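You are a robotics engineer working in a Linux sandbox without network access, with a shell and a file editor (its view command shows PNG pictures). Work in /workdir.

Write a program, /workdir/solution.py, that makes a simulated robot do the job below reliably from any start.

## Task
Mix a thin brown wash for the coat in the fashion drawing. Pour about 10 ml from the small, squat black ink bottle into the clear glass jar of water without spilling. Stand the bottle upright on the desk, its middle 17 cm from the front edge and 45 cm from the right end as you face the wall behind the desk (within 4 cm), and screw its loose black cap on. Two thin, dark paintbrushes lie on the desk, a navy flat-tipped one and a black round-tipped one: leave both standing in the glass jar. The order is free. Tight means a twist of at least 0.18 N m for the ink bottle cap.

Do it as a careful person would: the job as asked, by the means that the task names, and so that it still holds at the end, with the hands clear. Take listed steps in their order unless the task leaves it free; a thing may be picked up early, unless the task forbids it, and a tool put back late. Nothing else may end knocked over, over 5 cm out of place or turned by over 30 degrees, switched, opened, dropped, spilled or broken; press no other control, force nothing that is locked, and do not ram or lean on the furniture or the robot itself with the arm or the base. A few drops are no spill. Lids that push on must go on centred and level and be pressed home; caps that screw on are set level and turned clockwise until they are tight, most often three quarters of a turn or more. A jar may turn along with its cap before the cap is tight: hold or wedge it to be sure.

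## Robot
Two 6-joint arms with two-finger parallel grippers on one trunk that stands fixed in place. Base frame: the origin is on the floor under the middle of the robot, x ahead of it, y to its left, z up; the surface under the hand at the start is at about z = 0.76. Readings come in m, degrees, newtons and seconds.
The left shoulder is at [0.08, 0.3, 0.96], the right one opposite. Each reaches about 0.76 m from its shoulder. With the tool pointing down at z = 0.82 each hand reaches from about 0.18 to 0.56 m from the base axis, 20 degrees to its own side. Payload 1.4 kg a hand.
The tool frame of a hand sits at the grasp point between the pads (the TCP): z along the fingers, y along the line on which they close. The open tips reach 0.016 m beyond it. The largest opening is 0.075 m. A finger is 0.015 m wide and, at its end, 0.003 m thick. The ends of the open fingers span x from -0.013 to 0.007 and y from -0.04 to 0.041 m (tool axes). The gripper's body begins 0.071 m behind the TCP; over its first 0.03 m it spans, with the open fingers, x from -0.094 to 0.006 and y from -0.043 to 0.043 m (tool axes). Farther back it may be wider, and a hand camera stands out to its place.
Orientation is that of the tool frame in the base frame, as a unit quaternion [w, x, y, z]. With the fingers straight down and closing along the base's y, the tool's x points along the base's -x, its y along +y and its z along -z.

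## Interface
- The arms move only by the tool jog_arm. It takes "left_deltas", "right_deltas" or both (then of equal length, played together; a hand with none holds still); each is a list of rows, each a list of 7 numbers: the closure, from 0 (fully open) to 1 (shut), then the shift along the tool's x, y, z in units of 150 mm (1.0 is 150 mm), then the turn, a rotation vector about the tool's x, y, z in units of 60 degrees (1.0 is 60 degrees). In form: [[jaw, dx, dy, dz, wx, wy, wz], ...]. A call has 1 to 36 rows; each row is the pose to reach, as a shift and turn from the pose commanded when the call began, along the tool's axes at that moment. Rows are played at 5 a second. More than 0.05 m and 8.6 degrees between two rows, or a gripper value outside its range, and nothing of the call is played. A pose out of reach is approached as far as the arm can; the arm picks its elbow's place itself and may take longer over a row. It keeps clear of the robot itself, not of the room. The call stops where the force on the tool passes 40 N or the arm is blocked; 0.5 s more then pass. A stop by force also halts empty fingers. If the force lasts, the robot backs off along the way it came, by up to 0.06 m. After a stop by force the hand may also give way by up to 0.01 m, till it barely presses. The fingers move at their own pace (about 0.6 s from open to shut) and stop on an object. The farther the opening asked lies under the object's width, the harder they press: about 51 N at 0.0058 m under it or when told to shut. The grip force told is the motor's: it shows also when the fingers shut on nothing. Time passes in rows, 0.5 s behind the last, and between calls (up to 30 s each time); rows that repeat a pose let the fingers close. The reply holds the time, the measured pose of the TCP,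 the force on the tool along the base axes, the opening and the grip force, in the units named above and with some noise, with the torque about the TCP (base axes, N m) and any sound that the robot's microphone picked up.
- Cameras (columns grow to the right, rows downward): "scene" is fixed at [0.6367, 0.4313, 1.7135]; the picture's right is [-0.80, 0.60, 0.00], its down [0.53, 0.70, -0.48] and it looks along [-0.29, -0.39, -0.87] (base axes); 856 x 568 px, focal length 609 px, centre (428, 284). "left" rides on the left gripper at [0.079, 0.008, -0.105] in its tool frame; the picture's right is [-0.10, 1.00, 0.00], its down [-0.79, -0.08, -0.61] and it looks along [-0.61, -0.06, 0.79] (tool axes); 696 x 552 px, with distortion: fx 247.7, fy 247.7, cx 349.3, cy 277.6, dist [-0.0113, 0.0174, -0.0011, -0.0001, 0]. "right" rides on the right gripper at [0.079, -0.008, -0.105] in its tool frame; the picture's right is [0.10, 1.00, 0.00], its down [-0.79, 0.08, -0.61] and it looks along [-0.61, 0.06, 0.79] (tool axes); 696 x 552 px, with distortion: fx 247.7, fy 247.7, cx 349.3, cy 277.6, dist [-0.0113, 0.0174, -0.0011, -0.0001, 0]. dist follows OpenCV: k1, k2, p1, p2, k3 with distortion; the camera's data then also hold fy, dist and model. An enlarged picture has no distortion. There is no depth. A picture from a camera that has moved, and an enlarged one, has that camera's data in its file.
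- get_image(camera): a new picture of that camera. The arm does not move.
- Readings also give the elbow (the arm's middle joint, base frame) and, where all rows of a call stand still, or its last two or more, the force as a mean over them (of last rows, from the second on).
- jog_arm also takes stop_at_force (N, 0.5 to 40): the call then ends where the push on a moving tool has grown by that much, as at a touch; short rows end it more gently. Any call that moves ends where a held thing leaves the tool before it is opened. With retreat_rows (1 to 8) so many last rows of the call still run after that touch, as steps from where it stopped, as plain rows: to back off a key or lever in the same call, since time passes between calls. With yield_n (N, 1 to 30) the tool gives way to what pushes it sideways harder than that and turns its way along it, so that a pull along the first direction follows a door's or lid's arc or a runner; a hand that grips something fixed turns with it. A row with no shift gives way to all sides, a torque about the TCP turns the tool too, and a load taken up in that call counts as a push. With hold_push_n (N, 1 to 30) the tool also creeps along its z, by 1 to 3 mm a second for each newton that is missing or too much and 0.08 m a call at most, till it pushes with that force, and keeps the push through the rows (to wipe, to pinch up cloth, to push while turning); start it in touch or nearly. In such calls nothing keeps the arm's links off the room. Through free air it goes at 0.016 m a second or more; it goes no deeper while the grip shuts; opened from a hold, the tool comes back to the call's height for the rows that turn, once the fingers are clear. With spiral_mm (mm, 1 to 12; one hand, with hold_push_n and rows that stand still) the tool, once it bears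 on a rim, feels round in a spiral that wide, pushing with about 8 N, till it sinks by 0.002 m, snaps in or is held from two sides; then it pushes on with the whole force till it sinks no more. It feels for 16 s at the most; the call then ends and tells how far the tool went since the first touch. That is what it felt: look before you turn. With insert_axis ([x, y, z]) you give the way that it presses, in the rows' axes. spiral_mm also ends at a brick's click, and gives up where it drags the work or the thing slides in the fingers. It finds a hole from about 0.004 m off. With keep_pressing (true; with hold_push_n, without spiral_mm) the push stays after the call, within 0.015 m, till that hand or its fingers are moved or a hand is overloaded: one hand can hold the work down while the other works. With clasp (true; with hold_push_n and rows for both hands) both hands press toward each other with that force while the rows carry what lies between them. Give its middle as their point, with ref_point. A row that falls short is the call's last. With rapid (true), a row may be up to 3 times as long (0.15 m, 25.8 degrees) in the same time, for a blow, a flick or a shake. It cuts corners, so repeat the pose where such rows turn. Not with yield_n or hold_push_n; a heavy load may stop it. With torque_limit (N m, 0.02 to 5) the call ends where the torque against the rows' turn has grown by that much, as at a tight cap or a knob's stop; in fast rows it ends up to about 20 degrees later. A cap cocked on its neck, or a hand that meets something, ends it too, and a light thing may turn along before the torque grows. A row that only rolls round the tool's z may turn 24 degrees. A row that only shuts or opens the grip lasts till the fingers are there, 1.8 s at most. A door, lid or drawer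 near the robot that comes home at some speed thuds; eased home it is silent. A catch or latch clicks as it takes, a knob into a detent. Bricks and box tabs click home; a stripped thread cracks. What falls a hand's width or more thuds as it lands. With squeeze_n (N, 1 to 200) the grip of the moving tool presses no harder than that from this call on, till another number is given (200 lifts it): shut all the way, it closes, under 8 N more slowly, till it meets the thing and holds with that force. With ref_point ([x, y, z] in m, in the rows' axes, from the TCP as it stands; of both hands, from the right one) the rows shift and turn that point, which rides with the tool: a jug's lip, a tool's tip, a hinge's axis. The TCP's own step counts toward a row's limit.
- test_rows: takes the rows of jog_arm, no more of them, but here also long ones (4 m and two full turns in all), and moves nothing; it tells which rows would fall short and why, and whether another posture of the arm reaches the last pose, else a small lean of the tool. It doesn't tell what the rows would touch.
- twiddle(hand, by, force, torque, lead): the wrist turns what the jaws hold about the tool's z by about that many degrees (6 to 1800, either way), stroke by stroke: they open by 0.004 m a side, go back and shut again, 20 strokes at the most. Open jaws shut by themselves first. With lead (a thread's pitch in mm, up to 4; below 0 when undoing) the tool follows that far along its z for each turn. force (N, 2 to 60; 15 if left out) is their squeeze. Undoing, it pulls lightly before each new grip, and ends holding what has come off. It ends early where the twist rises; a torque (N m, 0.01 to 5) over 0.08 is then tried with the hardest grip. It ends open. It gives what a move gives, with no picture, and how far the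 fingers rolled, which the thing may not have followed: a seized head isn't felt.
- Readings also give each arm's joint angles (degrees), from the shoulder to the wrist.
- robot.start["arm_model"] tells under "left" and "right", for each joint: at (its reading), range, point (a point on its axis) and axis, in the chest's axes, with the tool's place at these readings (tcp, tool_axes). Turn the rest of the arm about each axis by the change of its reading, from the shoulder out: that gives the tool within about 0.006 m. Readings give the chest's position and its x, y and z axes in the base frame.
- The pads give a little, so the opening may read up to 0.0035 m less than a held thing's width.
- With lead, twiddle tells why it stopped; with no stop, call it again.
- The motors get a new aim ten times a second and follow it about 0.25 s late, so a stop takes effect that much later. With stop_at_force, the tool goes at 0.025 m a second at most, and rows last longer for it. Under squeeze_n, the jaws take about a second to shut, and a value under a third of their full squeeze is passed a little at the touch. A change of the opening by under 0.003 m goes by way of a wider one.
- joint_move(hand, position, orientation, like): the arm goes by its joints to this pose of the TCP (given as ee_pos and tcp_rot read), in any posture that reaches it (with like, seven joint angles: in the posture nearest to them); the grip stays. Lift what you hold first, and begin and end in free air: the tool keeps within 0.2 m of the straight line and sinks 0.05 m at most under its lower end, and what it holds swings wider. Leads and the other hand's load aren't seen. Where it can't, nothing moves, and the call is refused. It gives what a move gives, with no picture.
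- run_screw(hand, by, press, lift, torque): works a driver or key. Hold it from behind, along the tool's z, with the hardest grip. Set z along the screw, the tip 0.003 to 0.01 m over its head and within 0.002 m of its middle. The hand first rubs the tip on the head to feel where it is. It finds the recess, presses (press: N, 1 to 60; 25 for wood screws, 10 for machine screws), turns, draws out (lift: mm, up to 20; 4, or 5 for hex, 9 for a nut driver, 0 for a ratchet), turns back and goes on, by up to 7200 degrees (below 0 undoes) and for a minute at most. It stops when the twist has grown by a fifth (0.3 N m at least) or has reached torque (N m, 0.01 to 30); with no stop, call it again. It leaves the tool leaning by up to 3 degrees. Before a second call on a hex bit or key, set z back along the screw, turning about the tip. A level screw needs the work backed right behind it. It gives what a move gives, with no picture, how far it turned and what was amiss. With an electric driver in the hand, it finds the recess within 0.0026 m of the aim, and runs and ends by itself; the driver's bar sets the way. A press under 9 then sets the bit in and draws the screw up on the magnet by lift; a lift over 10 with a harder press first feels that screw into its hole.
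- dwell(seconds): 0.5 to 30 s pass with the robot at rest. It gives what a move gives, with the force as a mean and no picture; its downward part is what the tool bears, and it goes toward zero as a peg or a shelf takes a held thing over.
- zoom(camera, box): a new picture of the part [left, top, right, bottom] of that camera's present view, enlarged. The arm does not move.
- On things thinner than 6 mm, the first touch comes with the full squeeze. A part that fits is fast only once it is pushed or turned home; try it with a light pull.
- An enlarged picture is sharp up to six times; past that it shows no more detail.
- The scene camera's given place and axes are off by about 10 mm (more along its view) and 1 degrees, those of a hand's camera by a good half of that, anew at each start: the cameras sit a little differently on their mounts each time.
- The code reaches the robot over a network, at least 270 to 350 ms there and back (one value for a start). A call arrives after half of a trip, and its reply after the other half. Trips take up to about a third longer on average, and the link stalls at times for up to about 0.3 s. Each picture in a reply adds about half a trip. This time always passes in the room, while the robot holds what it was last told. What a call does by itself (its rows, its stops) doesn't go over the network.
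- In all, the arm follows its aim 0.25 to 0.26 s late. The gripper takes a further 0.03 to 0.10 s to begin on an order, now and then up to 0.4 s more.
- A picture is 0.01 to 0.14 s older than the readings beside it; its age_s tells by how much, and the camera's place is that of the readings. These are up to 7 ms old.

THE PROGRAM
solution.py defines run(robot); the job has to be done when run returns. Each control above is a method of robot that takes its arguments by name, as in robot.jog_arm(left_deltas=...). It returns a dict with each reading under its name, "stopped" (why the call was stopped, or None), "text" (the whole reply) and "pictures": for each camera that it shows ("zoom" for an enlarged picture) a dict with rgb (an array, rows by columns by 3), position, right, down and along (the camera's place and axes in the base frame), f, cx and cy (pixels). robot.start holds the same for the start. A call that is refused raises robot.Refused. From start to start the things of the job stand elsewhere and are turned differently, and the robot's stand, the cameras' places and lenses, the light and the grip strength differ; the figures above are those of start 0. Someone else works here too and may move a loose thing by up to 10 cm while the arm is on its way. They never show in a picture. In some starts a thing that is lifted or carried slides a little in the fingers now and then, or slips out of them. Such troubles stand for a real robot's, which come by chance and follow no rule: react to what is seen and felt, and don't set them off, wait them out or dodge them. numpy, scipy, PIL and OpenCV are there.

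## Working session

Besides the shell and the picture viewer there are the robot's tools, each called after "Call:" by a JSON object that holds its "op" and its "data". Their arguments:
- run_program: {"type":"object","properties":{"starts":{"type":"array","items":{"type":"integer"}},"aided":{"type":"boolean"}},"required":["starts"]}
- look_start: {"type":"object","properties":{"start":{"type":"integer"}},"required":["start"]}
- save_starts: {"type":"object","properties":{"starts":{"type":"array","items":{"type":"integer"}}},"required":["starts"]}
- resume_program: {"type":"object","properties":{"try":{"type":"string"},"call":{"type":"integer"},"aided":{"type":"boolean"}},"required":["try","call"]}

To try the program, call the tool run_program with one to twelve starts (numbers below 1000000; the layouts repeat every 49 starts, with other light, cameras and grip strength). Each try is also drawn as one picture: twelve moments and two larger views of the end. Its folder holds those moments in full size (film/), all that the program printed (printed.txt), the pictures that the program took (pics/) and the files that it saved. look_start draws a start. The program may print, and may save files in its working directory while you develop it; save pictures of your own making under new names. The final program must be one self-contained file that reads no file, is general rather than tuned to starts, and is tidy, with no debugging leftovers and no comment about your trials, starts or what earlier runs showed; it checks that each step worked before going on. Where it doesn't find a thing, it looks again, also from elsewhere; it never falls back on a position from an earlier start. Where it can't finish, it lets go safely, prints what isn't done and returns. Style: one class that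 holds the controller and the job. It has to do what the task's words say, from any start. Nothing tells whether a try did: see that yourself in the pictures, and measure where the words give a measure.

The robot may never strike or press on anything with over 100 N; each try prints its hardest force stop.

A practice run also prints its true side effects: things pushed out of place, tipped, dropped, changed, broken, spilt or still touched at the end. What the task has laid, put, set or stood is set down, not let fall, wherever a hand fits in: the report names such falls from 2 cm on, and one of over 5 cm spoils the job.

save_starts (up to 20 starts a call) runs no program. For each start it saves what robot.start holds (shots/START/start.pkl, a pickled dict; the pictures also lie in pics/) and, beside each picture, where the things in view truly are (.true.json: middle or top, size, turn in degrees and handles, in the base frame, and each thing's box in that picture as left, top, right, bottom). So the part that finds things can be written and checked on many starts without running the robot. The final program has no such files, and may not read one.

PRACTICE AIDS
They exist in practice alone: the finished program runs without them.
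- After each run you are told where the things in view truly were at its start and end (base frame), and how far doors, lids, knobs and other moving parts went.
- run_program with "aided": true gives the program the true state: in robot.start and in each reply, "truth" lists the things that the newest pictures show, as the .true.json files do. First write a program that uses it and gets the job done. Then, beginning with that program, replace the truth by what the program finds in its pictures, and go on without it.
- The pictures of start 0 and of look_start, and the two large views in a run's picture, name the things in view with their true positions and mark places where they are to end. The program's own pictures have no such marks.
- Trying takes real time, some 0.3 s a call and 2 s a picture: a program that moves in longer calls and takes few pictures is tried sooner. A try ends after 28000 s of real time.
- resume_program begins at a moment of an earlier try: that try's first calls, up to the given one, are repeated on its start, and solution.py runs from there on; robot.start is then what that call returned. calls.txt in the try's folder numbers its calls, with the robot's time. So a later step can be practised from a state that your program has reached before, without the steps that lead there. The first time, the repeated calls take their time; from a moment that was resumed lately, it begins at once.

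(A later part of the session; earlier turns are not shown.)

View /workdir/view/a.png

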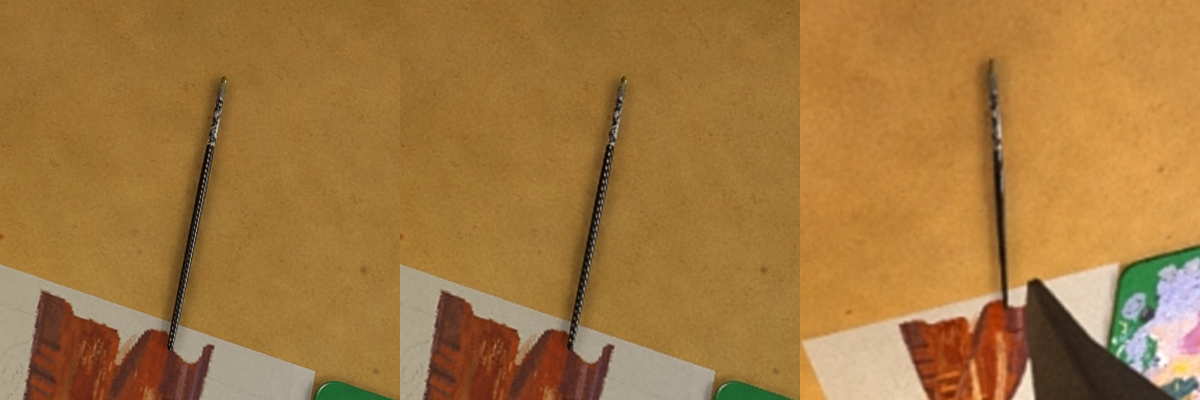

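```bash
cd /workdir && ls -la . src dev && wc -l src/* && cat src/10_head.py src/20_geom.py
```

```text
.:
total 156
drwxr-xr-x 10 agent agent   4096 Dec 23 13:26 .
drwxr-xr-x 22 root  root    4096 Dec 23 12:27 ..
drwxr-xr-x  2 agent agent   4096 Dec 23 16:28 __pycache__
drwxr-xr-x  2 agent agent   4096 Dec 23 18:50 dev
drwxr-xr-x  2 agent agent   4096 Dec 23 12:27 pics
drwxr-xr-x 28 agent agent   4096 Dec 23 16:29 runs
drwxr-xr-x 54 agent agent   4096 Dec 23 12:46 shots
-rw-r--r--  1 agent agent 115166 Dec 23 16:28 solution.py
drwxr-xr-x  2 agent agent   4096 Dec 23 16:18 src
drwxr-xr-x  3 agent agent   4096 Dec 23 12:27 start0
drwxr-xr-x  2 agent agent   4096 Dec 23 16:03 view

dev:
total 280
drwxr-xr-x  2 agent agent   4096 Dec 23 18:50 .
drwxr-xr-x 10 agent agent   4096 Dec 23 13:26 ..
-rwxr-xr-x  1 agent agent    159 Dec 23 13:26 build.sh
-rw-r--r--  1 agent agent 105645 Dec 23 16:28 core.py
-rw-r--r--  1 agent agent   8650 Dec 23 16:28 devbase.py
-rw-r--r--  1 agent agent    685 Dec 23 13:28 e1.py
-rw-r--r--  1 agent agent   2967 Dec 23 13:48 e2.py
-rw-r--r--  1 agent agent   2209 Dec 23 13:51 e3.py
-rw-r--r--  1 agent agent   2405 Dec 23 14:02 e4.py
-rw-r--r--  1 agent agent   4129 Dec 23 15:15 e5.py
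-rw-r--r--  1 agent agent   2045 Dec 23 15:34 e6.py
-rw-r--r--  1 agent agent      1 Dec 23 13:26 empty.py
-rw-r--r--  1 agent agent   2732 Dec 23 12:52 exp2.py
-rw-r--r--  1 agent agent   1550 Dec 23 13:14 exp3.py
-rw-r--r--  1 agent agent    871 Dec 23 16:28 full.py
-rw-r--r--  1 agent agent   2050 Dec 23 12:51 kin.py
-rw-r--r--  1 agent agent   2039 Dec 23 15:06 ld.py
-rwxr-xr-x  1 agent agent     89 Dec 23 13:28 mk.sh
-rw-r--r--  1 agent agent   5368 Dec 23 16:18 mock.py
-rw-r--r--  1 agent agent    894 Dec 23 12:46 mont.py
-rwxr-xr-x  1 agent agent     79 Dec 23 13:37 py
-rw-r--r--  1 agent agent   3508 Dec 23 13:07 reg.py
-rw-r--r--  1 agent agent    614 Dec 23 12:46 summ.py
-rw-r--r--  1 agent agent   1174 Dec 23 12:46 summ2.py
-rw-r--r--  1 agent agent    908 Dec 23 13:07 t.py
-rw-r--r--  1 agent agent   1109 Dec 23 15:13 t10.py
-rw-r--r--  1 agent agent   1595 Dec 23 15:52 t11.py
-rw-r--r--  1 agent agent    813 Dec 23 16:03 t12.py
-rw-r--r--  1 agent agent    598 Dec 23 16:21 t13.py
-rw-r--r--  1 agent agent    185 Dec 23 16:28 t14.py
-rw-r--r--  1 agent agent    255 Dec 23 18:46 t15.py
-rw-r--r--  1 agent agent    549 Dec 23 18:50 t16.py
-rw-r--r--  1 agent agent   1393 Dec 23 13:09 t2.py
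-rw-r--r--  1 agent agent   2630 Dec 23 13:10 t3.py
-rw-r--r--  1 agent agent   1668 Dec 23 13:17 t4.py
-rw-r--r--  1 agent agent   1288 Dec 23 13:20 t5.py
-rw-r--r--  1 agent agent   2344 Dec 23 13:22 t6.py
-rw-r--r--  1 agent agent    338 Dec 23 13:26 t7.py
-rw-r--r--  1 agent agent   1110 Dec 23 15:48 t8.py
-rw-r--r--  1 agent agent    491 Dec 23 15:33 t9.py
-rw-r--r--  1 agent agent    952 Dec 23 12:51 util.py

src:
total 136
drwxr-xr-x  2 agent agent  4096 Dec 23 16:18 .
drwxr-xr-x 10 agent agent  4096 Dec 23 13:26 ..
-rw-r--r--  1 agent agent  4416 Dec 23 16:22 10_head.py
-rw-r--r--  1 agent agent  8127 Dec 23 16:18 20_geom.py
-rw-r--r--  1 agent agent  9591 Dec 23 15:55 30_vision.py
-rw-r--r--  1 agent agent  1922 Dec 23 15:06 40_find.py
-rw-r--r--  1 agent agent 15639 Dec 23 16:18 42_things.py
-rw-r--r--  1 agent agent 16676 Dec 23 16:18 50_control.py
-rw-r--r--  1 agent agent 10963 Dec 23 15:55 60_survey.py
-rw-r--r--  1 agent agent 17761 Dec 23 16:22 70_handle.py
-rw-r--r--  1 agent agent 20550 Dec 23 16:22 80_job.py
-rw-r--r--  1 agent agent    44 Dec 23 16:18 90_run.py
    66 src/10_head.py
   217 src/20_geom.py
   186 src/30_vision.py
    38 src/40_find.py
   265 src/42_things.py
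   305 src/50_control.py
   212 src/60_survey.py
   332 src/70_handle.py
   387 src/80_job.py
     4 src/90_run.py
  2012 total
"""Mix an ink wash: pour the ink, cap the bottle and stand it at its place, stand two brushes in the jar.

The arms' readings are off by degrees, so the job begins with a survey: the hand cameras are located against
the grain of the desk as the scene camera sees it, which calibrates all cameras and both arms in one frame.
Lengths are in metres, angles in degrees, poses are 4 x 4 matrices in the base frame.
"""
from types import SimpleNamespace

import cv2
import numpy as np
from scipy import ndimage
from scipy.optimize import least_squares
from scipy.spatial.distance import cdist
from scipy.spatial.transform import Rotation

EX, EY, EZ = np.eye(3)
DESK = 0.76

# The robot.
SIDE = {'left': 1, 'right': -1}
OTHER = {'left': 'right', 'right': 'left'}
LINKS = (((0.02, 0, 0), EY), ((0, 0, 0.264), EY), ((-0.06, 0, 0.245), EY), ((0, 0, 0.074), EX), ((0, 0, 0.1663), EZ))
JOINT_AXES = (2, 1, 1, 1, 0, 2)
TCP_OFFSET = 0.044
LIMITS = np.array([[-120, 120], [-88, 118], [20, 175], [-88, 88], [-88, 88], [-118, 118]], float)
FRICTION = np.array([0.15, 0.6, 0.43, 0.32, 0.28, 0.3])      # how far a joint rests short of its aim
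STIFFNESS = np.radians([80, 80, 80, 10, 10, 10])             # N m per degree
SAG = np.array([0, 0.07, 0.05, 0.5, 0.3, 0])                 # unread bending per N m of gravity
PLAY = np.array([0, 0.05, 0.0, 0.12, 0.04, 0])               # unread play that gravity takes up
MASSES = ((1, (0, 0, 0.13), 1.2), (2, (-0.05, 0, 0.125), 0.8), (3, (0, 0, 0.05), 0.4), (4, (0, 0, 0.03), 0.35),
          (5, (0, 0, -0.09), 0.6))
OPEN = 0.075
TIP, PAD = 0.016, np.array([-0.002, 0, 0.007])                # the fingers' end, and the middle of their pads
FINGER_TIPS = np.array([[0.006, -0.039, 0.0155], [0.006, 0.039, 0.0155]])
# Usual errors of an arm: joint zeros, turn and shift of its camera, turn and shift of its foot (degrees, mm).
ERROR_MEAN = np.r_[0, -0.1, -0.2, np.zeros(10), -0.9, 0, 0, 0, -2.5]
ERROR_SPREAD = np.r_[0.35, 0.35, 0.55, 2.8, 2, 2, 0.5, 0.5, 0.5, 5, 5, 9, 0.2, 0.3, 0.2, 12, 2, 3]
SLACK = 0.14                                                 # unread play of the first joint

# The room: boxes in the desk's frame that the arms keep out of (lamps, tall things at the back, wall, trolley).
KEEP_OUT = (((0.24, 0.1, 1.215), (2, 0.53, 3)), ((0.24, 1.5, 1.1), (2, 3, 3)), ((0.52, -2, 0), (2, 3, DESK + 0.11)),
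            ((0.64, -2, 0), (2, 3, 3)), ((0.1, -2, 0), (2, -0.03, DESK + 0.12)))

# The things. Turned shapes are (radius, height) from the bottom up; the bottle's is its black part above the label.
BOTTLE = np.array([(0, 24), (22.7, 24), (22.7, 27), (21.5, 30), (18.5, 33.5), (14, 36.3), (10.5, 37.5), (10.5, 48),
                   (0, 48)]) / 1000
CAPPED = np.r_[BOTTLE[:6], np.array([(13.3, 36.6), (13.3, 49.3), (12.6, 50), (0, 50)]) / 1000]
CAP = np.array([(0, 0), (12.6, 0), (13.3, 0.7), (13.3, 12), (0, 12)]) / 1000
JAR_RADIUS, JAR_HEIGHT, JAR_MOUTH, JAR_FLOOR, WATER_RADIUS = 0.04, 0.108, 0.031, 0.007, 0.0375
# From the tip of the bristles: where the ferrule begins, where the dark handle begins and ends, the whole length.
BRUSHES = {'black brush': (0.012, 0.043, 0.16, 0.16), 'navy brush': (0.01, 0.045, 0.192, 0.201)}
BRUSH_RADIUS = 0.0023
BOTTLE_WIDTH, BOTTLE_HEIGHT, CAPPED_HEIGHT, LIP = 0.0454, 0.048, 0.05, np.array([-0.0095, 0, 0.048])
CAP_WIDTH, CAP_HEIGHT, BITE = 0.0266, 0.012, 0.0085          # the fingers reach so far down the cap's side
POSTS = {'jar': (0.042, DESK + 0.11), 'bottle': (0.024, DESK + 0.051), 'cap': (0.014, DESK + 0.012)}
WIDTHS = {'bottle': BOTTLE_WIDTH, 'cap': CAP_WIDTH, **{name: 2 * BRUSH_RADIUS for name in BRUSHES}}
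CLEARANCE = 0.017                                            # the fingers open by so much more than a thing's width
# Balls (place along the thing's axis, radius) that cover a thing in the hand.
COVERS = {'bottle': np.array([(0.022, 0.032)]), 'cap': np.array([(0.006, 0.015)]),
          **{name: np.c_[np.linspace(0, sizes[3], 15), np.full(15, 0.004)] for name, sizes in BRUSHES.items()}}
HIGH_FLOOR, LOW_FLOOR = DESK + 0.13, DESK + 0.008    # how low the arms go before and after the things are known

# The job.
GOAL = np.array([0.17, 0.45, DESK])                  # the bottle's place in the desk's frame
POUR_TILT = 90.5                                     # at which about 10 ml have left the bottle
TIGHT = 0.4                                          # N m as read, with the wrist's friction in it


# ---------------------------------------------------------------- geometry

def unit(v):
    v = np.asarray(v, float)
    return v / np.linalg.norm(v, axis=-1, keepdims=True)


def rot(axis, angle):
    """Rotation matrices about one axis, for any array of angles."""
    k = np.cross(np.eye(3), unit(axis))
    a = np.radians(np.asarray(angle, float))[..., None, None]
    return np.eye(3) + np.sin(a) * k + (1 - np.cos(a)) * (k @ k)


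def turn_of(R):
    return np.degrees(Rotation.from_matrix(R).as_rotvec())


def turned(vector):
    return Rotation.from_rotvec(np.radians(vector)).as_matrix()


def pose(R=np.eye(3), p=np.zeros(3)):
    R, p = np.asarray(R, float), np.asarray(p, float)
    T = np.zeros(np.broadcast_shapes(R.shape[:-2], p.shape[:-1]) + (4, 4))
    T[..., :3, :3], T[..., :3, 3], T[..., 3, 3] = R, p, 1
    return T


def inv(T):
    Rt = np.swapaxes(T[..., :3, :3], -1, -2)
    return pose(Rt, -(Rt @ T[..., :3, 3:])[..., 0])


def apply(T, points):
    """Carries a point, or rows of points, by one pose or by many."""
    points = np.asarray(points, float)
    if points.ndim == 1:
        return T[..., :3, :3] @ points + T[..., :3, 3]
    return points @ np.swapaxes(T[..., :3, :3], -1, -2) + T[..., None, :3, 3]


def shifted(T, step):
    return pose(p=step) @ T


def pivot(R, point):
    return pose(p=point) @ pose(R) @ pose(p=-np.asarray(point, float))


def between(A, B, n):
    """n + 1 poses from A to B, on a straight line."""
    t = np.linspace(0, 1, n + 1)[:, None]
    return pose(turned(t * turn_of(B[:3, :3] @ A[:3, :3].T)) @ A[:3, :3], A[:3, 3] + t * (B[:3, 3] - A[:3, 3]))


def leaning(heading, lean):
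    """Tool axes with the fingers down, closing level, and leaning toward a heading, the camera behind them."""
    return rot(EZ, heading) @ rot(EY, 180 - np.asarray(lean, float))


def heading_of(v):
    return np.degrees(np.arctan2(v[..., 1], v[..., 0]))


def wrap(angle):
    return (angle + 180) % 360 - 180


def grid(*axes):
    return [a.ravel() for a in np.meshgrid(*axes, indexing='ij')]


def on_desk(xy, height=0.0):
    xy = np.asarray(xy, float)[..., :2]
    return np.concatenate([xy, np.full(xy.shape[:-1] + (1,), DESK + height)], -1)


# ---------------------------------------------------------------- the arms

def shoulder(hand):
    return np.array([0.06, 0.3 * SIDE[hand], 0.96])


def chain(hand, q):
    """The frames of the six joints and of the TCP."""
    q = np.asarray(q, float)
    frames = [pose(rot(EZ, q[..., 0]), shoulder(hand))]
    for j, (offset, axis) in enumerate(LINKS):
        frames.append(frames[-1] @ pose(rot(axis, q[..., j + 1]), offset))
    return frames + [frames[-1] @ pose(p=TCP_OFFSET * EX)]


def forward(hand, q):
    return chain(hand, q)[-1]


def inverse(hand, T):
    """Joint angles, elbow up, for poses of the TCP; NaN where the arm is too short."""
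    R = T[..., :3, :3]
    w = T[..., :3, 3] - TCP_OFFSET * R[..., 0] - LINKS[4][0][2] * R[..., 2] - shoulder(hand)
    q1 = heading_of(w)
    L = rot(EZ, -q1) @ R
    q5 = -np.degrees(np.arcsin(np.clip(L[..., 1, 2], -1, 1)))
    pitch = np.arctan2(L[..., 0, 2], L[..., 2, 2])
    q6 = heading_of((rot(EX, -q5) @ rot(EY, -np.degrees(pitch)) @ L)[..., 0])
    r = np.hypot(w[..., 0], w[..., 1]) - LINKS[0][0][0] - LINKS[3][0][2] * np.sin(pitch)
    h = w[..., 2] - LINKS[3][0][2] * np.cos(pitch)
    a, b = LINKS[1][0][2], np.linalg.norm(LINKS[2][0])
    c = (r * r + h * h - a * a - b * b) / (2 * a * b)
    bend = np.arccos(np.where(np.abs(c) <= 1, c, np.nan))
    q2 = np.degrees(np.arctan2(r, h) - np.arctan2(b * np.sin(bend), a + b * c))
    q3 = np.degrees(bend + np.arctan2(-LINKS[2][0][0], LINKS[2][0][2]))
    return np.stack([q1, q2, q3, wrap(np.degrees(pitch) - q2 - q3), q5, q6], -1)


def joint_room(q):
    """Degrees left to the nearest joint end."""
    return np.nan_to_num(np.minimum(q - LIMITS[:, 0], LIMITS[:, 1] - q).min(-1), nan=-99)


def sag(hand, q):
    """The bending under the arm's own weight that the joint readings miss."""
    frames = chain(hand, q)
    torque = np.zeros(np.shape(q))
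    for link, centre, mass in MASSES:
        point = apply(frames[link], centre)
        for j in range(1, link + 1):
            moment = np.cross(point - frames[j][..., :3, 3], -9.81 * mass * EZ)
            torque[..., j] += (moment * frames[j][..., :3, JOINT_AXES[j]]).sum(-1)
    return SAG * torque + PLAY * np.tanh(torque / 0.02)


def bending(hand, q):
    """How far each joint must be led for the TCP to press down with one newton."""
    frames = chain(hand, q)
    return np.stack([(np.cross(frames[-1][..., :3, 3] - frame[..., :3, 3], -EZ) * frame[..., :3, axis]).sum(-1)
                     for frame, axis in zip(frames, JOINT_AXES)], -1) / STIFFNESS


def camera_mount(hand):
    along = unit([-0.6096, -0.0597 * SIDE[hand], 0.7905])
    right = np.array([-0.0975 * SIDE[hand], 0.9952, 0])
    right = unit(right - along * (along @ right))
    return pose(np.c_[right, np.cross(along, right), along], (0.0793, 0.0078 * SIDE[hand], -0.105))


def finger_points(opening):
    """Points all over the two wedge-shaped fingers, in the tool frame."""
    points = []
    for z in (0.016, 0.009, 0.0, -0.01, -0.024, -0.038, -0.054):
        back = np.interp(z, (-0.054, -0.038, 0.016), (-0.096, -0.058, -0.007))
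        thick = np.interp(z, (-0.052, -0.01, 0.016), (0.027, 0.0065, 0.003))
        for x in np.linspace(back, 0.006, 2 + int((0.006 - back) / 0.016)):
            points += [(x, s * (opening / 2 + t), z) for s in (-1, 1) for t in (0, thick)]
    return np.array(points)


def hand_balls(hand, opening):
    """The hand as balls (x, y, z, radius) in the tool frame: fingers, body, motor and camera."""
    fingers = finger_points(opening)
    balls = [(x, y, -0.077, 0.013) for x in np.linspace(-0.088, -0.003, 5) for y in np.linspace(-0.034, 0.034, 4)]
    balls += [(x, s * (opening / 2 + 0.02), -0.063, 0.01) for x in np.linspace(-0.09, 0, 5) for s in (-1, 1)]
    balls += [(-0.044, 0, z, 0.032) for z in (-0.11, -0.135, -0.16)] + [(-0.084, 0, -0.098, 0.018)]
    balls += [(x, 0.004 * SIDE[hand], -0.124, 0.009) for x in np.linspace(-0.005, 0.065, 6)]
    balls += [(0.0865, (0.008 + y) * SIDE[hand], -0.123, 0.0165) for y in (-0.005, 0.005)]
    return np.r_[np.c_[fingers, np.zeros(len(fingers))], balls]


ARM_BALLS = ((4, (-0.035, 0, 0), 0.04), (4, (-0.072, 0, 0), 0.04), (3, (0, 0, 0), 0.05), (3, (0, 0, 0.035), 0.045),
             (2, (-0.06, 0, 0.19), 0.04), (2, (-0.06, 0, 0.14), 0.04), (2, (-0.06, 0, 0.09), 0.042),
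             (2, (-0.05, 0, 0.04), 0.05), (2, (0, 0, 0), 0.055))


def post_distance(points, centre, radius, top):
    """Distance to an upright cylinder that stands on the desk."""
    out = np.hypot(points[..., 0] - centre[0], points[..., 1] - centre[1]) - radius
    up = points[..., 2] - top
    return np.hypot(np.maximum(out, 0), np.maximum(up, 0)) + np.minimum(np.maximum(out, up), 0)


def box_distance(points, low, high):
    d = np.maximum(np.asarray(low) - points, points - np.asarray(high))
    return np.linalg.norm(np.maximum(d, 0), axis=-1) + np.minimum(d.max(-1), 0)


def pinches(point, R):
    """Tool poses with these axes that put the fingers' lowest corners on either side of a point."""
    corner = np.clip(-4 * R[..., 2, :1], -1, 1) * 0.006 * EX + TIP * EZ
    return pose(R, point - (R @ corner[..., None])[..., 0])


def between_pads(T):
    """A turned thing's pose in the tool frame, once the pads have centred it and set it across their line."""
    z = unit(T[:3, 2] * (1, 0, 1))
    return pose(np.c_[np.cross(EY, z), EY, z], T[:3, 3] * (1, 0, 1))


def tilt_of(T):
    """How far a frame's z is off the vertical, up or down."""
    return np.degrees(np.arccos(np.minimum(np.abs(T[..., 2, 2]), 1)))


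def backed(T, back, up=0.0):
    """A tool pose drawn back along its fingers, and raised."""
    return shifted(T @ pose(p=-back * EZ), up * EZ)


def around(point, radius):
    return point + radius * np.r_[np.eye(3), -np.eye(3)]


def hover(T, more=0.0):
    """Where a hand waits before it closes in on the desk."""
    return backed(T, 0.04, 0.02 + more)
```

```bash
cd /workdir && cat src/30_vision.py src/40_find.py
```

```text
# ---------------------------------------------------------------- pictures

def make_view(picture, T=None):
    """A picture with its lens and pose, and with its colours sorted."""
    if T is None:
        u, _, v = np.linalg.svd(np.c_[picture['right'], picture['down'], picture['along']])
        T = pose(u @ v, picture['position'])
    rgb = np.asarray(picture['rgb'])
    log = np.log(cv2.GaussianBlur(rgb.astype(np.float32), (0, 0), 0.8) + 4)
    red, yellow = log[..., 0] - log[..., 1], log[..., 1] - log[..., 2]
    desk = (red > 0.1) & (red < 0.56) & (yellow > 0.54) & (log[..., 0] > 4.1)
    grey = rgb.astype(np.float32) @ np.float32([0.35, 0.5, 0.15]) + 5
    bright = grey / desk_level(grey, desk, np.percentile(grey, 70))
    pale = 1 - yellow / desk_level(yellow, desk, 0.75)
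    return SimpleNamespace(
        rgb=rgb, T=T, f=picture['f'], centre=np.array([picture['cx'], picture['cy']]) - 0.5,
        dist=np.asarray(picture.get('dist', np.zeros(5)), float), hand=None, clear=np.ones(rgb.shape[:2], bool),
        desk=desk, light=np.log(grey), bright=bright, dark=np.clip((0.8 - bright) / 0.5, 0, 1), red=red,
        pale=pale, watery=np.clip(pale / 0.24, 0, 1) * np.clip((0.8 - pale) / 0.15, 0, 1) * (bright > 0.5))


def desk_level(image, desk, default):
    """The value that an image has on the bare desk around each pixel."""
    usual = np.median(image[desk]) if desk.mean() > 0.01 else default
    mask = desk.astype(np.float32)
    total, count = (cv2.GaussianBlur(cv2.resize(a, None, fx=0.125, fy=0.125, interpolation=cv2.INTER_AREA), (0, 0), 5)
                    for a in (image * mask, mask))
    return cv2.resize((total + 0.03 * usual) / (count + 0.03), image.shape[::-1])


def project(view, points):
    """Pixels of points in the base frame; far outside the picture for points that it cannot show."""
    X = (np.asarray(points, float) - view.T[:3, 3]) @ view.T[:3, :3]
    z = np.maximum(X[..., 2], 1e-4)
    x, y = X[..., 0] / z, X[..., 1] / z
    r = np.minimum(x * x + y * y, 4.0)
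    k1, k2, p1, p2, _ = view.dist
    g = 1 + k1 * r + k2 * r * r
    uv = np.stack([x * g + 2 * p1 * x * y + p2 * (r + 2 * x * x), y * g + p1 * (r + 2 * y * y) + 2 * p2 * x * y], -1)
    return np.where((r < 4.0)[..., None], view.centre + view.f * uv, -9999.0)


def rays(view, uv):
    """Directions, in the camera's frame, through pixels."""
    n = (np.asarray(uv, float).reshape(-1, 1, 2) - view.centre) / view.f
    n = cv2.undistortPoints(n, np.eye(3), view.dist).reshape(-1, 2)
    return np.c_[n, np.ones(len(n))]


def hit(T, directions, height=0.0):
    """Where a camera's rays meet a level plane."""
    d = directions @ T[:3, :3].T
    return T[:3, 3] + d * ((DESK + height - T[2, 3]) / d[:, 2])[:, None]


def sample(image, uv, outside=0.0):
    """An image's values at pixels of any shape."""
    flat = np.asarray(uv, np.float32).reshape(-1, 2)
    padded = np.zeros((-(-len(flat) // 1024) * 1024, 2), np.float32)
    padded[:len(flat)] = flat
    values = cv2.remap(np.asarray(image, np.float32), padded.reshape(-1, 1024, 2), None, cv2.INTER_LINEAR,
                       borderValue=(outside,) * 4)
    return values.reshape((-1,) + image.shape[2:])[:len(flat)].reshape(uv.shape[:-1] + image.shape[2:])


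def make_plan(low, high, step):
    """A top-down grid on the desk's plane."""
    x, y = np.meshgrid(np.arange(low[0], high[0], step), np.arange(low[1], high[1], step), indexing='ij')
    return SimpleNamespace(low=np.array(low[:2], float), step=step, points=on_desk(np.stack([x, y], -1)))


def cells(plan, points):
    """Where points lie in an image on a grid, as its pixels."""
    return ((points[..., :2] - plan.low) / plan.step)[..., ::-1]


def search_plan(desk, step, near=None, depth=0.54):
    """A grid whose cells are marked where a thing can be within reach, or near a given place."""
    low, high = ((0.0, -0.85), (0.9, 0.85)) if near is None else (near[:2] - 0.24, near[:2] + 0.24)
    plan = make_plan(low, high, step)
    x, y, _ = np.moveaxis(apply(inv(desk), plan.points), -1, 0)
    far = np.min([np.linalg.norm((plan.points - shoulder(hand))[..., :2], axis=-1) for hand in SIDE], axis=0)
    plan.allowed = (x > 0.005) & (x < depth) & (y > 0.02) & (far < 0.82)
    if near is not None:
        plan.allowed &= np.linalg.norm((plan.points - near)[..., :2], axis=-1) < 0.17
    return plan


def footprint(view, points):
    """The size of a pixel on the desk."""
    d = points - view.T[:3, 3]
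    far = np.linalg.norm(d, axis=-1)
    return far / view.f * np.maximum(d @ view.T[:3, 2] / far, 0) ** 1.5 / np.sqrt(np.abs(d[..., 2]) / far)


def blur_within(image, mask, sigma):
    mask = mask.astype(np.float32)
    return cv2.GaussianBlur(image * mask, (0, 0), sigma) / np.maximum(cv2.GaussianBlur(mask, (0, 0), sigma), 1e-4)


def grain(view, plan):
    """The fine pattern of the bare desk from above, and where the view shows it."""
    uv = project(view, plan.points)
    bare = cv2.erode((view.desk & view.clear).astype(np.uint8), np.ones((5, 5), np.uint8))
    mask = (sample(bare, uv) > 0.99) & (footprint(view, plan.points) < 0.003)
    light = sample(view.light, uv)
    pattern = blur_within(light, mask, 0.0012 / plan.step) - blur_within(light, mask, 0.005 / plan.step)
    return np.clip(pattern, -0.025, 0.025) * mask, mask


def match_patches(pattern, mask, reference, half, reach, stride):
    """Pairs of cells at which patches of one pattern recur in another."""
    pairs = []
    filled = cv2.blur(mask.astype(np.float32), (2 * half + 1,) * 2)
    for i, j in zip(*grid(np.arange(half, mask.shape[0] - half, stride), np.arange(half, mask.shape[1] - half, stride))):
        if filled[i, j] < 0.7:
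            continue
        i0, j0 = max(i - half - reach, 0), max(j - half - reach, 0)
        window = reference[i0:i + half + reach + 1, j0:j + half + reach + 1]
        if np.count_nonzero(window) < 0.3 * window.size:
            continue
        r = cv2.matchTemplate(window + 1e-4, pattern[i - half:i + half + 1, j - half:j + half + 1], cv2.TM_CCORR_NORMED)
        a, b = np.unravel_index(r.argmax(), r.shape)
        if r[a, b] > 0.3 and 0 < a < r.shape[0] - 1 and 0 < b < r.shape[1] - 1:
            da = (r[a - 1, b] - r[a + 1, b]) / (2 * (r[a - 1, b] - 2 * r[a, b] + r[a + 1, b]) - 1e-9)
            db = (r[a, b - 1] - r[a, b + 1]) / (2 * (r[a, b - 1] - 2 * r[a, b] + r[a, b + 1]) - 1e-9)
            pairs.append((i, j, i0 + half + a + da, j0 + half + b + db))
    return np.array(pairs).reshape(-1, 4)


def nudged(T, x):
    """A pose turned about its own origin by x[:3] degrees and shifted by x[3:] millimetres."""
    return pose(turned(x[:3]) @ T[:3, :3], T[:3, 3] + np.asarray(x[3:]) / 1000)


def fit_camera(T, directions, points):
    """The camera pose near T whose rays meet the desk at the points, the misses in mm, and the fit's sharpness."""
    for _ in range(4):
        trials = np.array([(hit(nudged(T, x), directions) - points)[:, :2].ravel() * 1000
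                           for x in np.r_[np.zeros((1, 6)), 0.01 * np.eye(6)]])
        weight = 1 / np.sqrt(1 + (trials[0] / max(2 * np.median(np.abs(trials[0])), 0.4)) ** 2)
        J = (trials[1:] - trials[0]).T / 0.01 * weight[:, None]
        T = nudged(T, -np.linalg.solve(J.T @ J + 1e-3 * np.eye(6), J.T @ (trials[0] * weight)))
    return T, (hit(T, directions) - points)[:, :2].ravel() * 1000, J.T @ J


def locate(view, plan, reference, rough):
    """Moves a view to the pose at which it matches the desk's grain; gives the matches, or None."""
    begun = view.T
    stages = ((22, 75, 30, 0.005),) * rough + ((20, 14, 20, 0.002), (16, 4, 14, 0.0012))
    for half, reach, stride, tolerance in stages:
        pairs = match_patches(*grain(view, plan), reference, half, reach, stride)
        seen, true = plan.low + pairs[:, :2] * plan.step, plan.low + pairs[:, 2:] * plan.step
        good = cv2.findHomography(seen, true, cv2.RANSAC, tolerance, maxIters=4000)[1] if len(pairs) >= 10 else None
        if good is None or good.sum() < 9:
            view.T = begun
            return None
        good = good.ravel() > 0
        directions, points = (on_desk(seen[good]) - view.T[:3, 3]) @ view.T[:3, :3], on_desk(true[good])
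        view.T, _, sharpness = fit_camera(view.T, directions, points)
    if len(points) < 30:
        view.T = begun
        return None
    keep = np.linspace(0, len(points) - 1, min(len(points), 150)).astype(int)
    spread = np.sqrt(np.diag(np.linalg.inv(sharpness + 1e-3 * np.eye(6)))) * 0.8
    return SimpleNamespace(directions=directions[keep], points=points[keep], spread=spread)


def finger_tips(views, hand):
    """Rays to the tips of the open fingers, which stay dark while the desk passes behind them."""
    view = SimpleNamespace(**{**vars(views[0]), 'T': camera_mount(hand)})
    light = np.percentile([v.light - np.median(v.light[v.desk]) for v in views], 75, axis=0)
    light = cv2.resize(np.exp(light).astype(np.float32), None, fx=4, fy=4, interpolation=cv2.INTER_CUBIC)
    tips = []
    for u, v in project(view, FINGER_TIPS):
        left, top = int(4 * (u - 45)), int(4 * (v - 45))
        part = light[top:top + 400, left:left + 360]
        dark = part < (np.percentile(part, 3) + np.median(part[:40])) / 2
        labels, count = ndimage.label(dark)
        sizes = ndimage.sum(dark, labels, np.arange(1, count + 1))
        rows, columns = np.nonzero(labels == 1 + np.argmax(sizes))
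        near = rows <= rows.min() + 4
        tips.append(((left + columns[near].mean() + 0.5) / 4 - 0.5, (top + rows.min()) / 4 - 0.5))
    return rays(view, tips)


# ---------------------------------------------------------------- finding things

def find_desk(views):
    """The desk's frame (front right corner, x toward the wall, y to the left), and whether the right end was seen."""
    plan = make_plan((-0.5, -1.3), (1.5, 1.0), 0.005)
    bare, shown = np.zeros(plan.points.shape[:2]), np.zeros(plan.points.shape[:2])
    for view in views:
        uv = project(view, plan.points)
        weight = (footprint(view, plan.points) < 0.008) / (footprint(view, plan.points) + 0.002)
        bare += weight * sample(view.desk, uv)
        shown += weight * sample(view.clear & (view.desk | (view.light > np.median(view.light[view.desk]) - 0.8)), uv)
    desk = ndimage.binary_opening(bare > np.maximum(0.5 * shown, 1), iterations=3)
    labels, count = ndimage.label(desk)
    desk = np.isin(labels, 1 + np.nonzero(ndimage.sum(desk, labels, np.arange(1, count + 1)) > 200)[0])
    beyond = (shown > 1) & (bare < 0.2 * shown)
    rim = plan.points[ndimage.binary_dilation(beyond, iterations=2) & desk & ~ndimage.binary_erosion(desk)][:, :2]
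    inside = plan.points[desk][::3, :2]
    if len(inside) < 500:
        raise RuntimeError('the desk is not in view')

    def edge(normal):
        offset = np.percentile(inside @ normal, 0.3)
        along = rim @ normal
        on = np.abs(along - offset) < 0.008
        return on.sum(), np.median(along[on]) - 0.8 * plan.step if on.any() else offset, rim[on]

    def support(angle):
        count, offset, _ = edge(rot(EZ, angle)[:2, 0])
        return (count + 0.5 * edge(rot(EZ, angle)[:2, 1])[0]) * (offset > 0.05)

    angle = max(np.arange(-62, 62, 0.5), key=support)
    front = edge(rot(EZ, angle)[:2, 0])[2] @ rot(EZ, angle)[:2, :2]
    angle -= np.degrees(np.polyfit(front[:, 1], front[:, 0], 1)[0])
    R = rot(EZ, angle)
    count, right, _ = edge(R[:2, 1])
    return pose(R, R @ (edge(R[:2, 0])[1], right, 0)), count > 20
```

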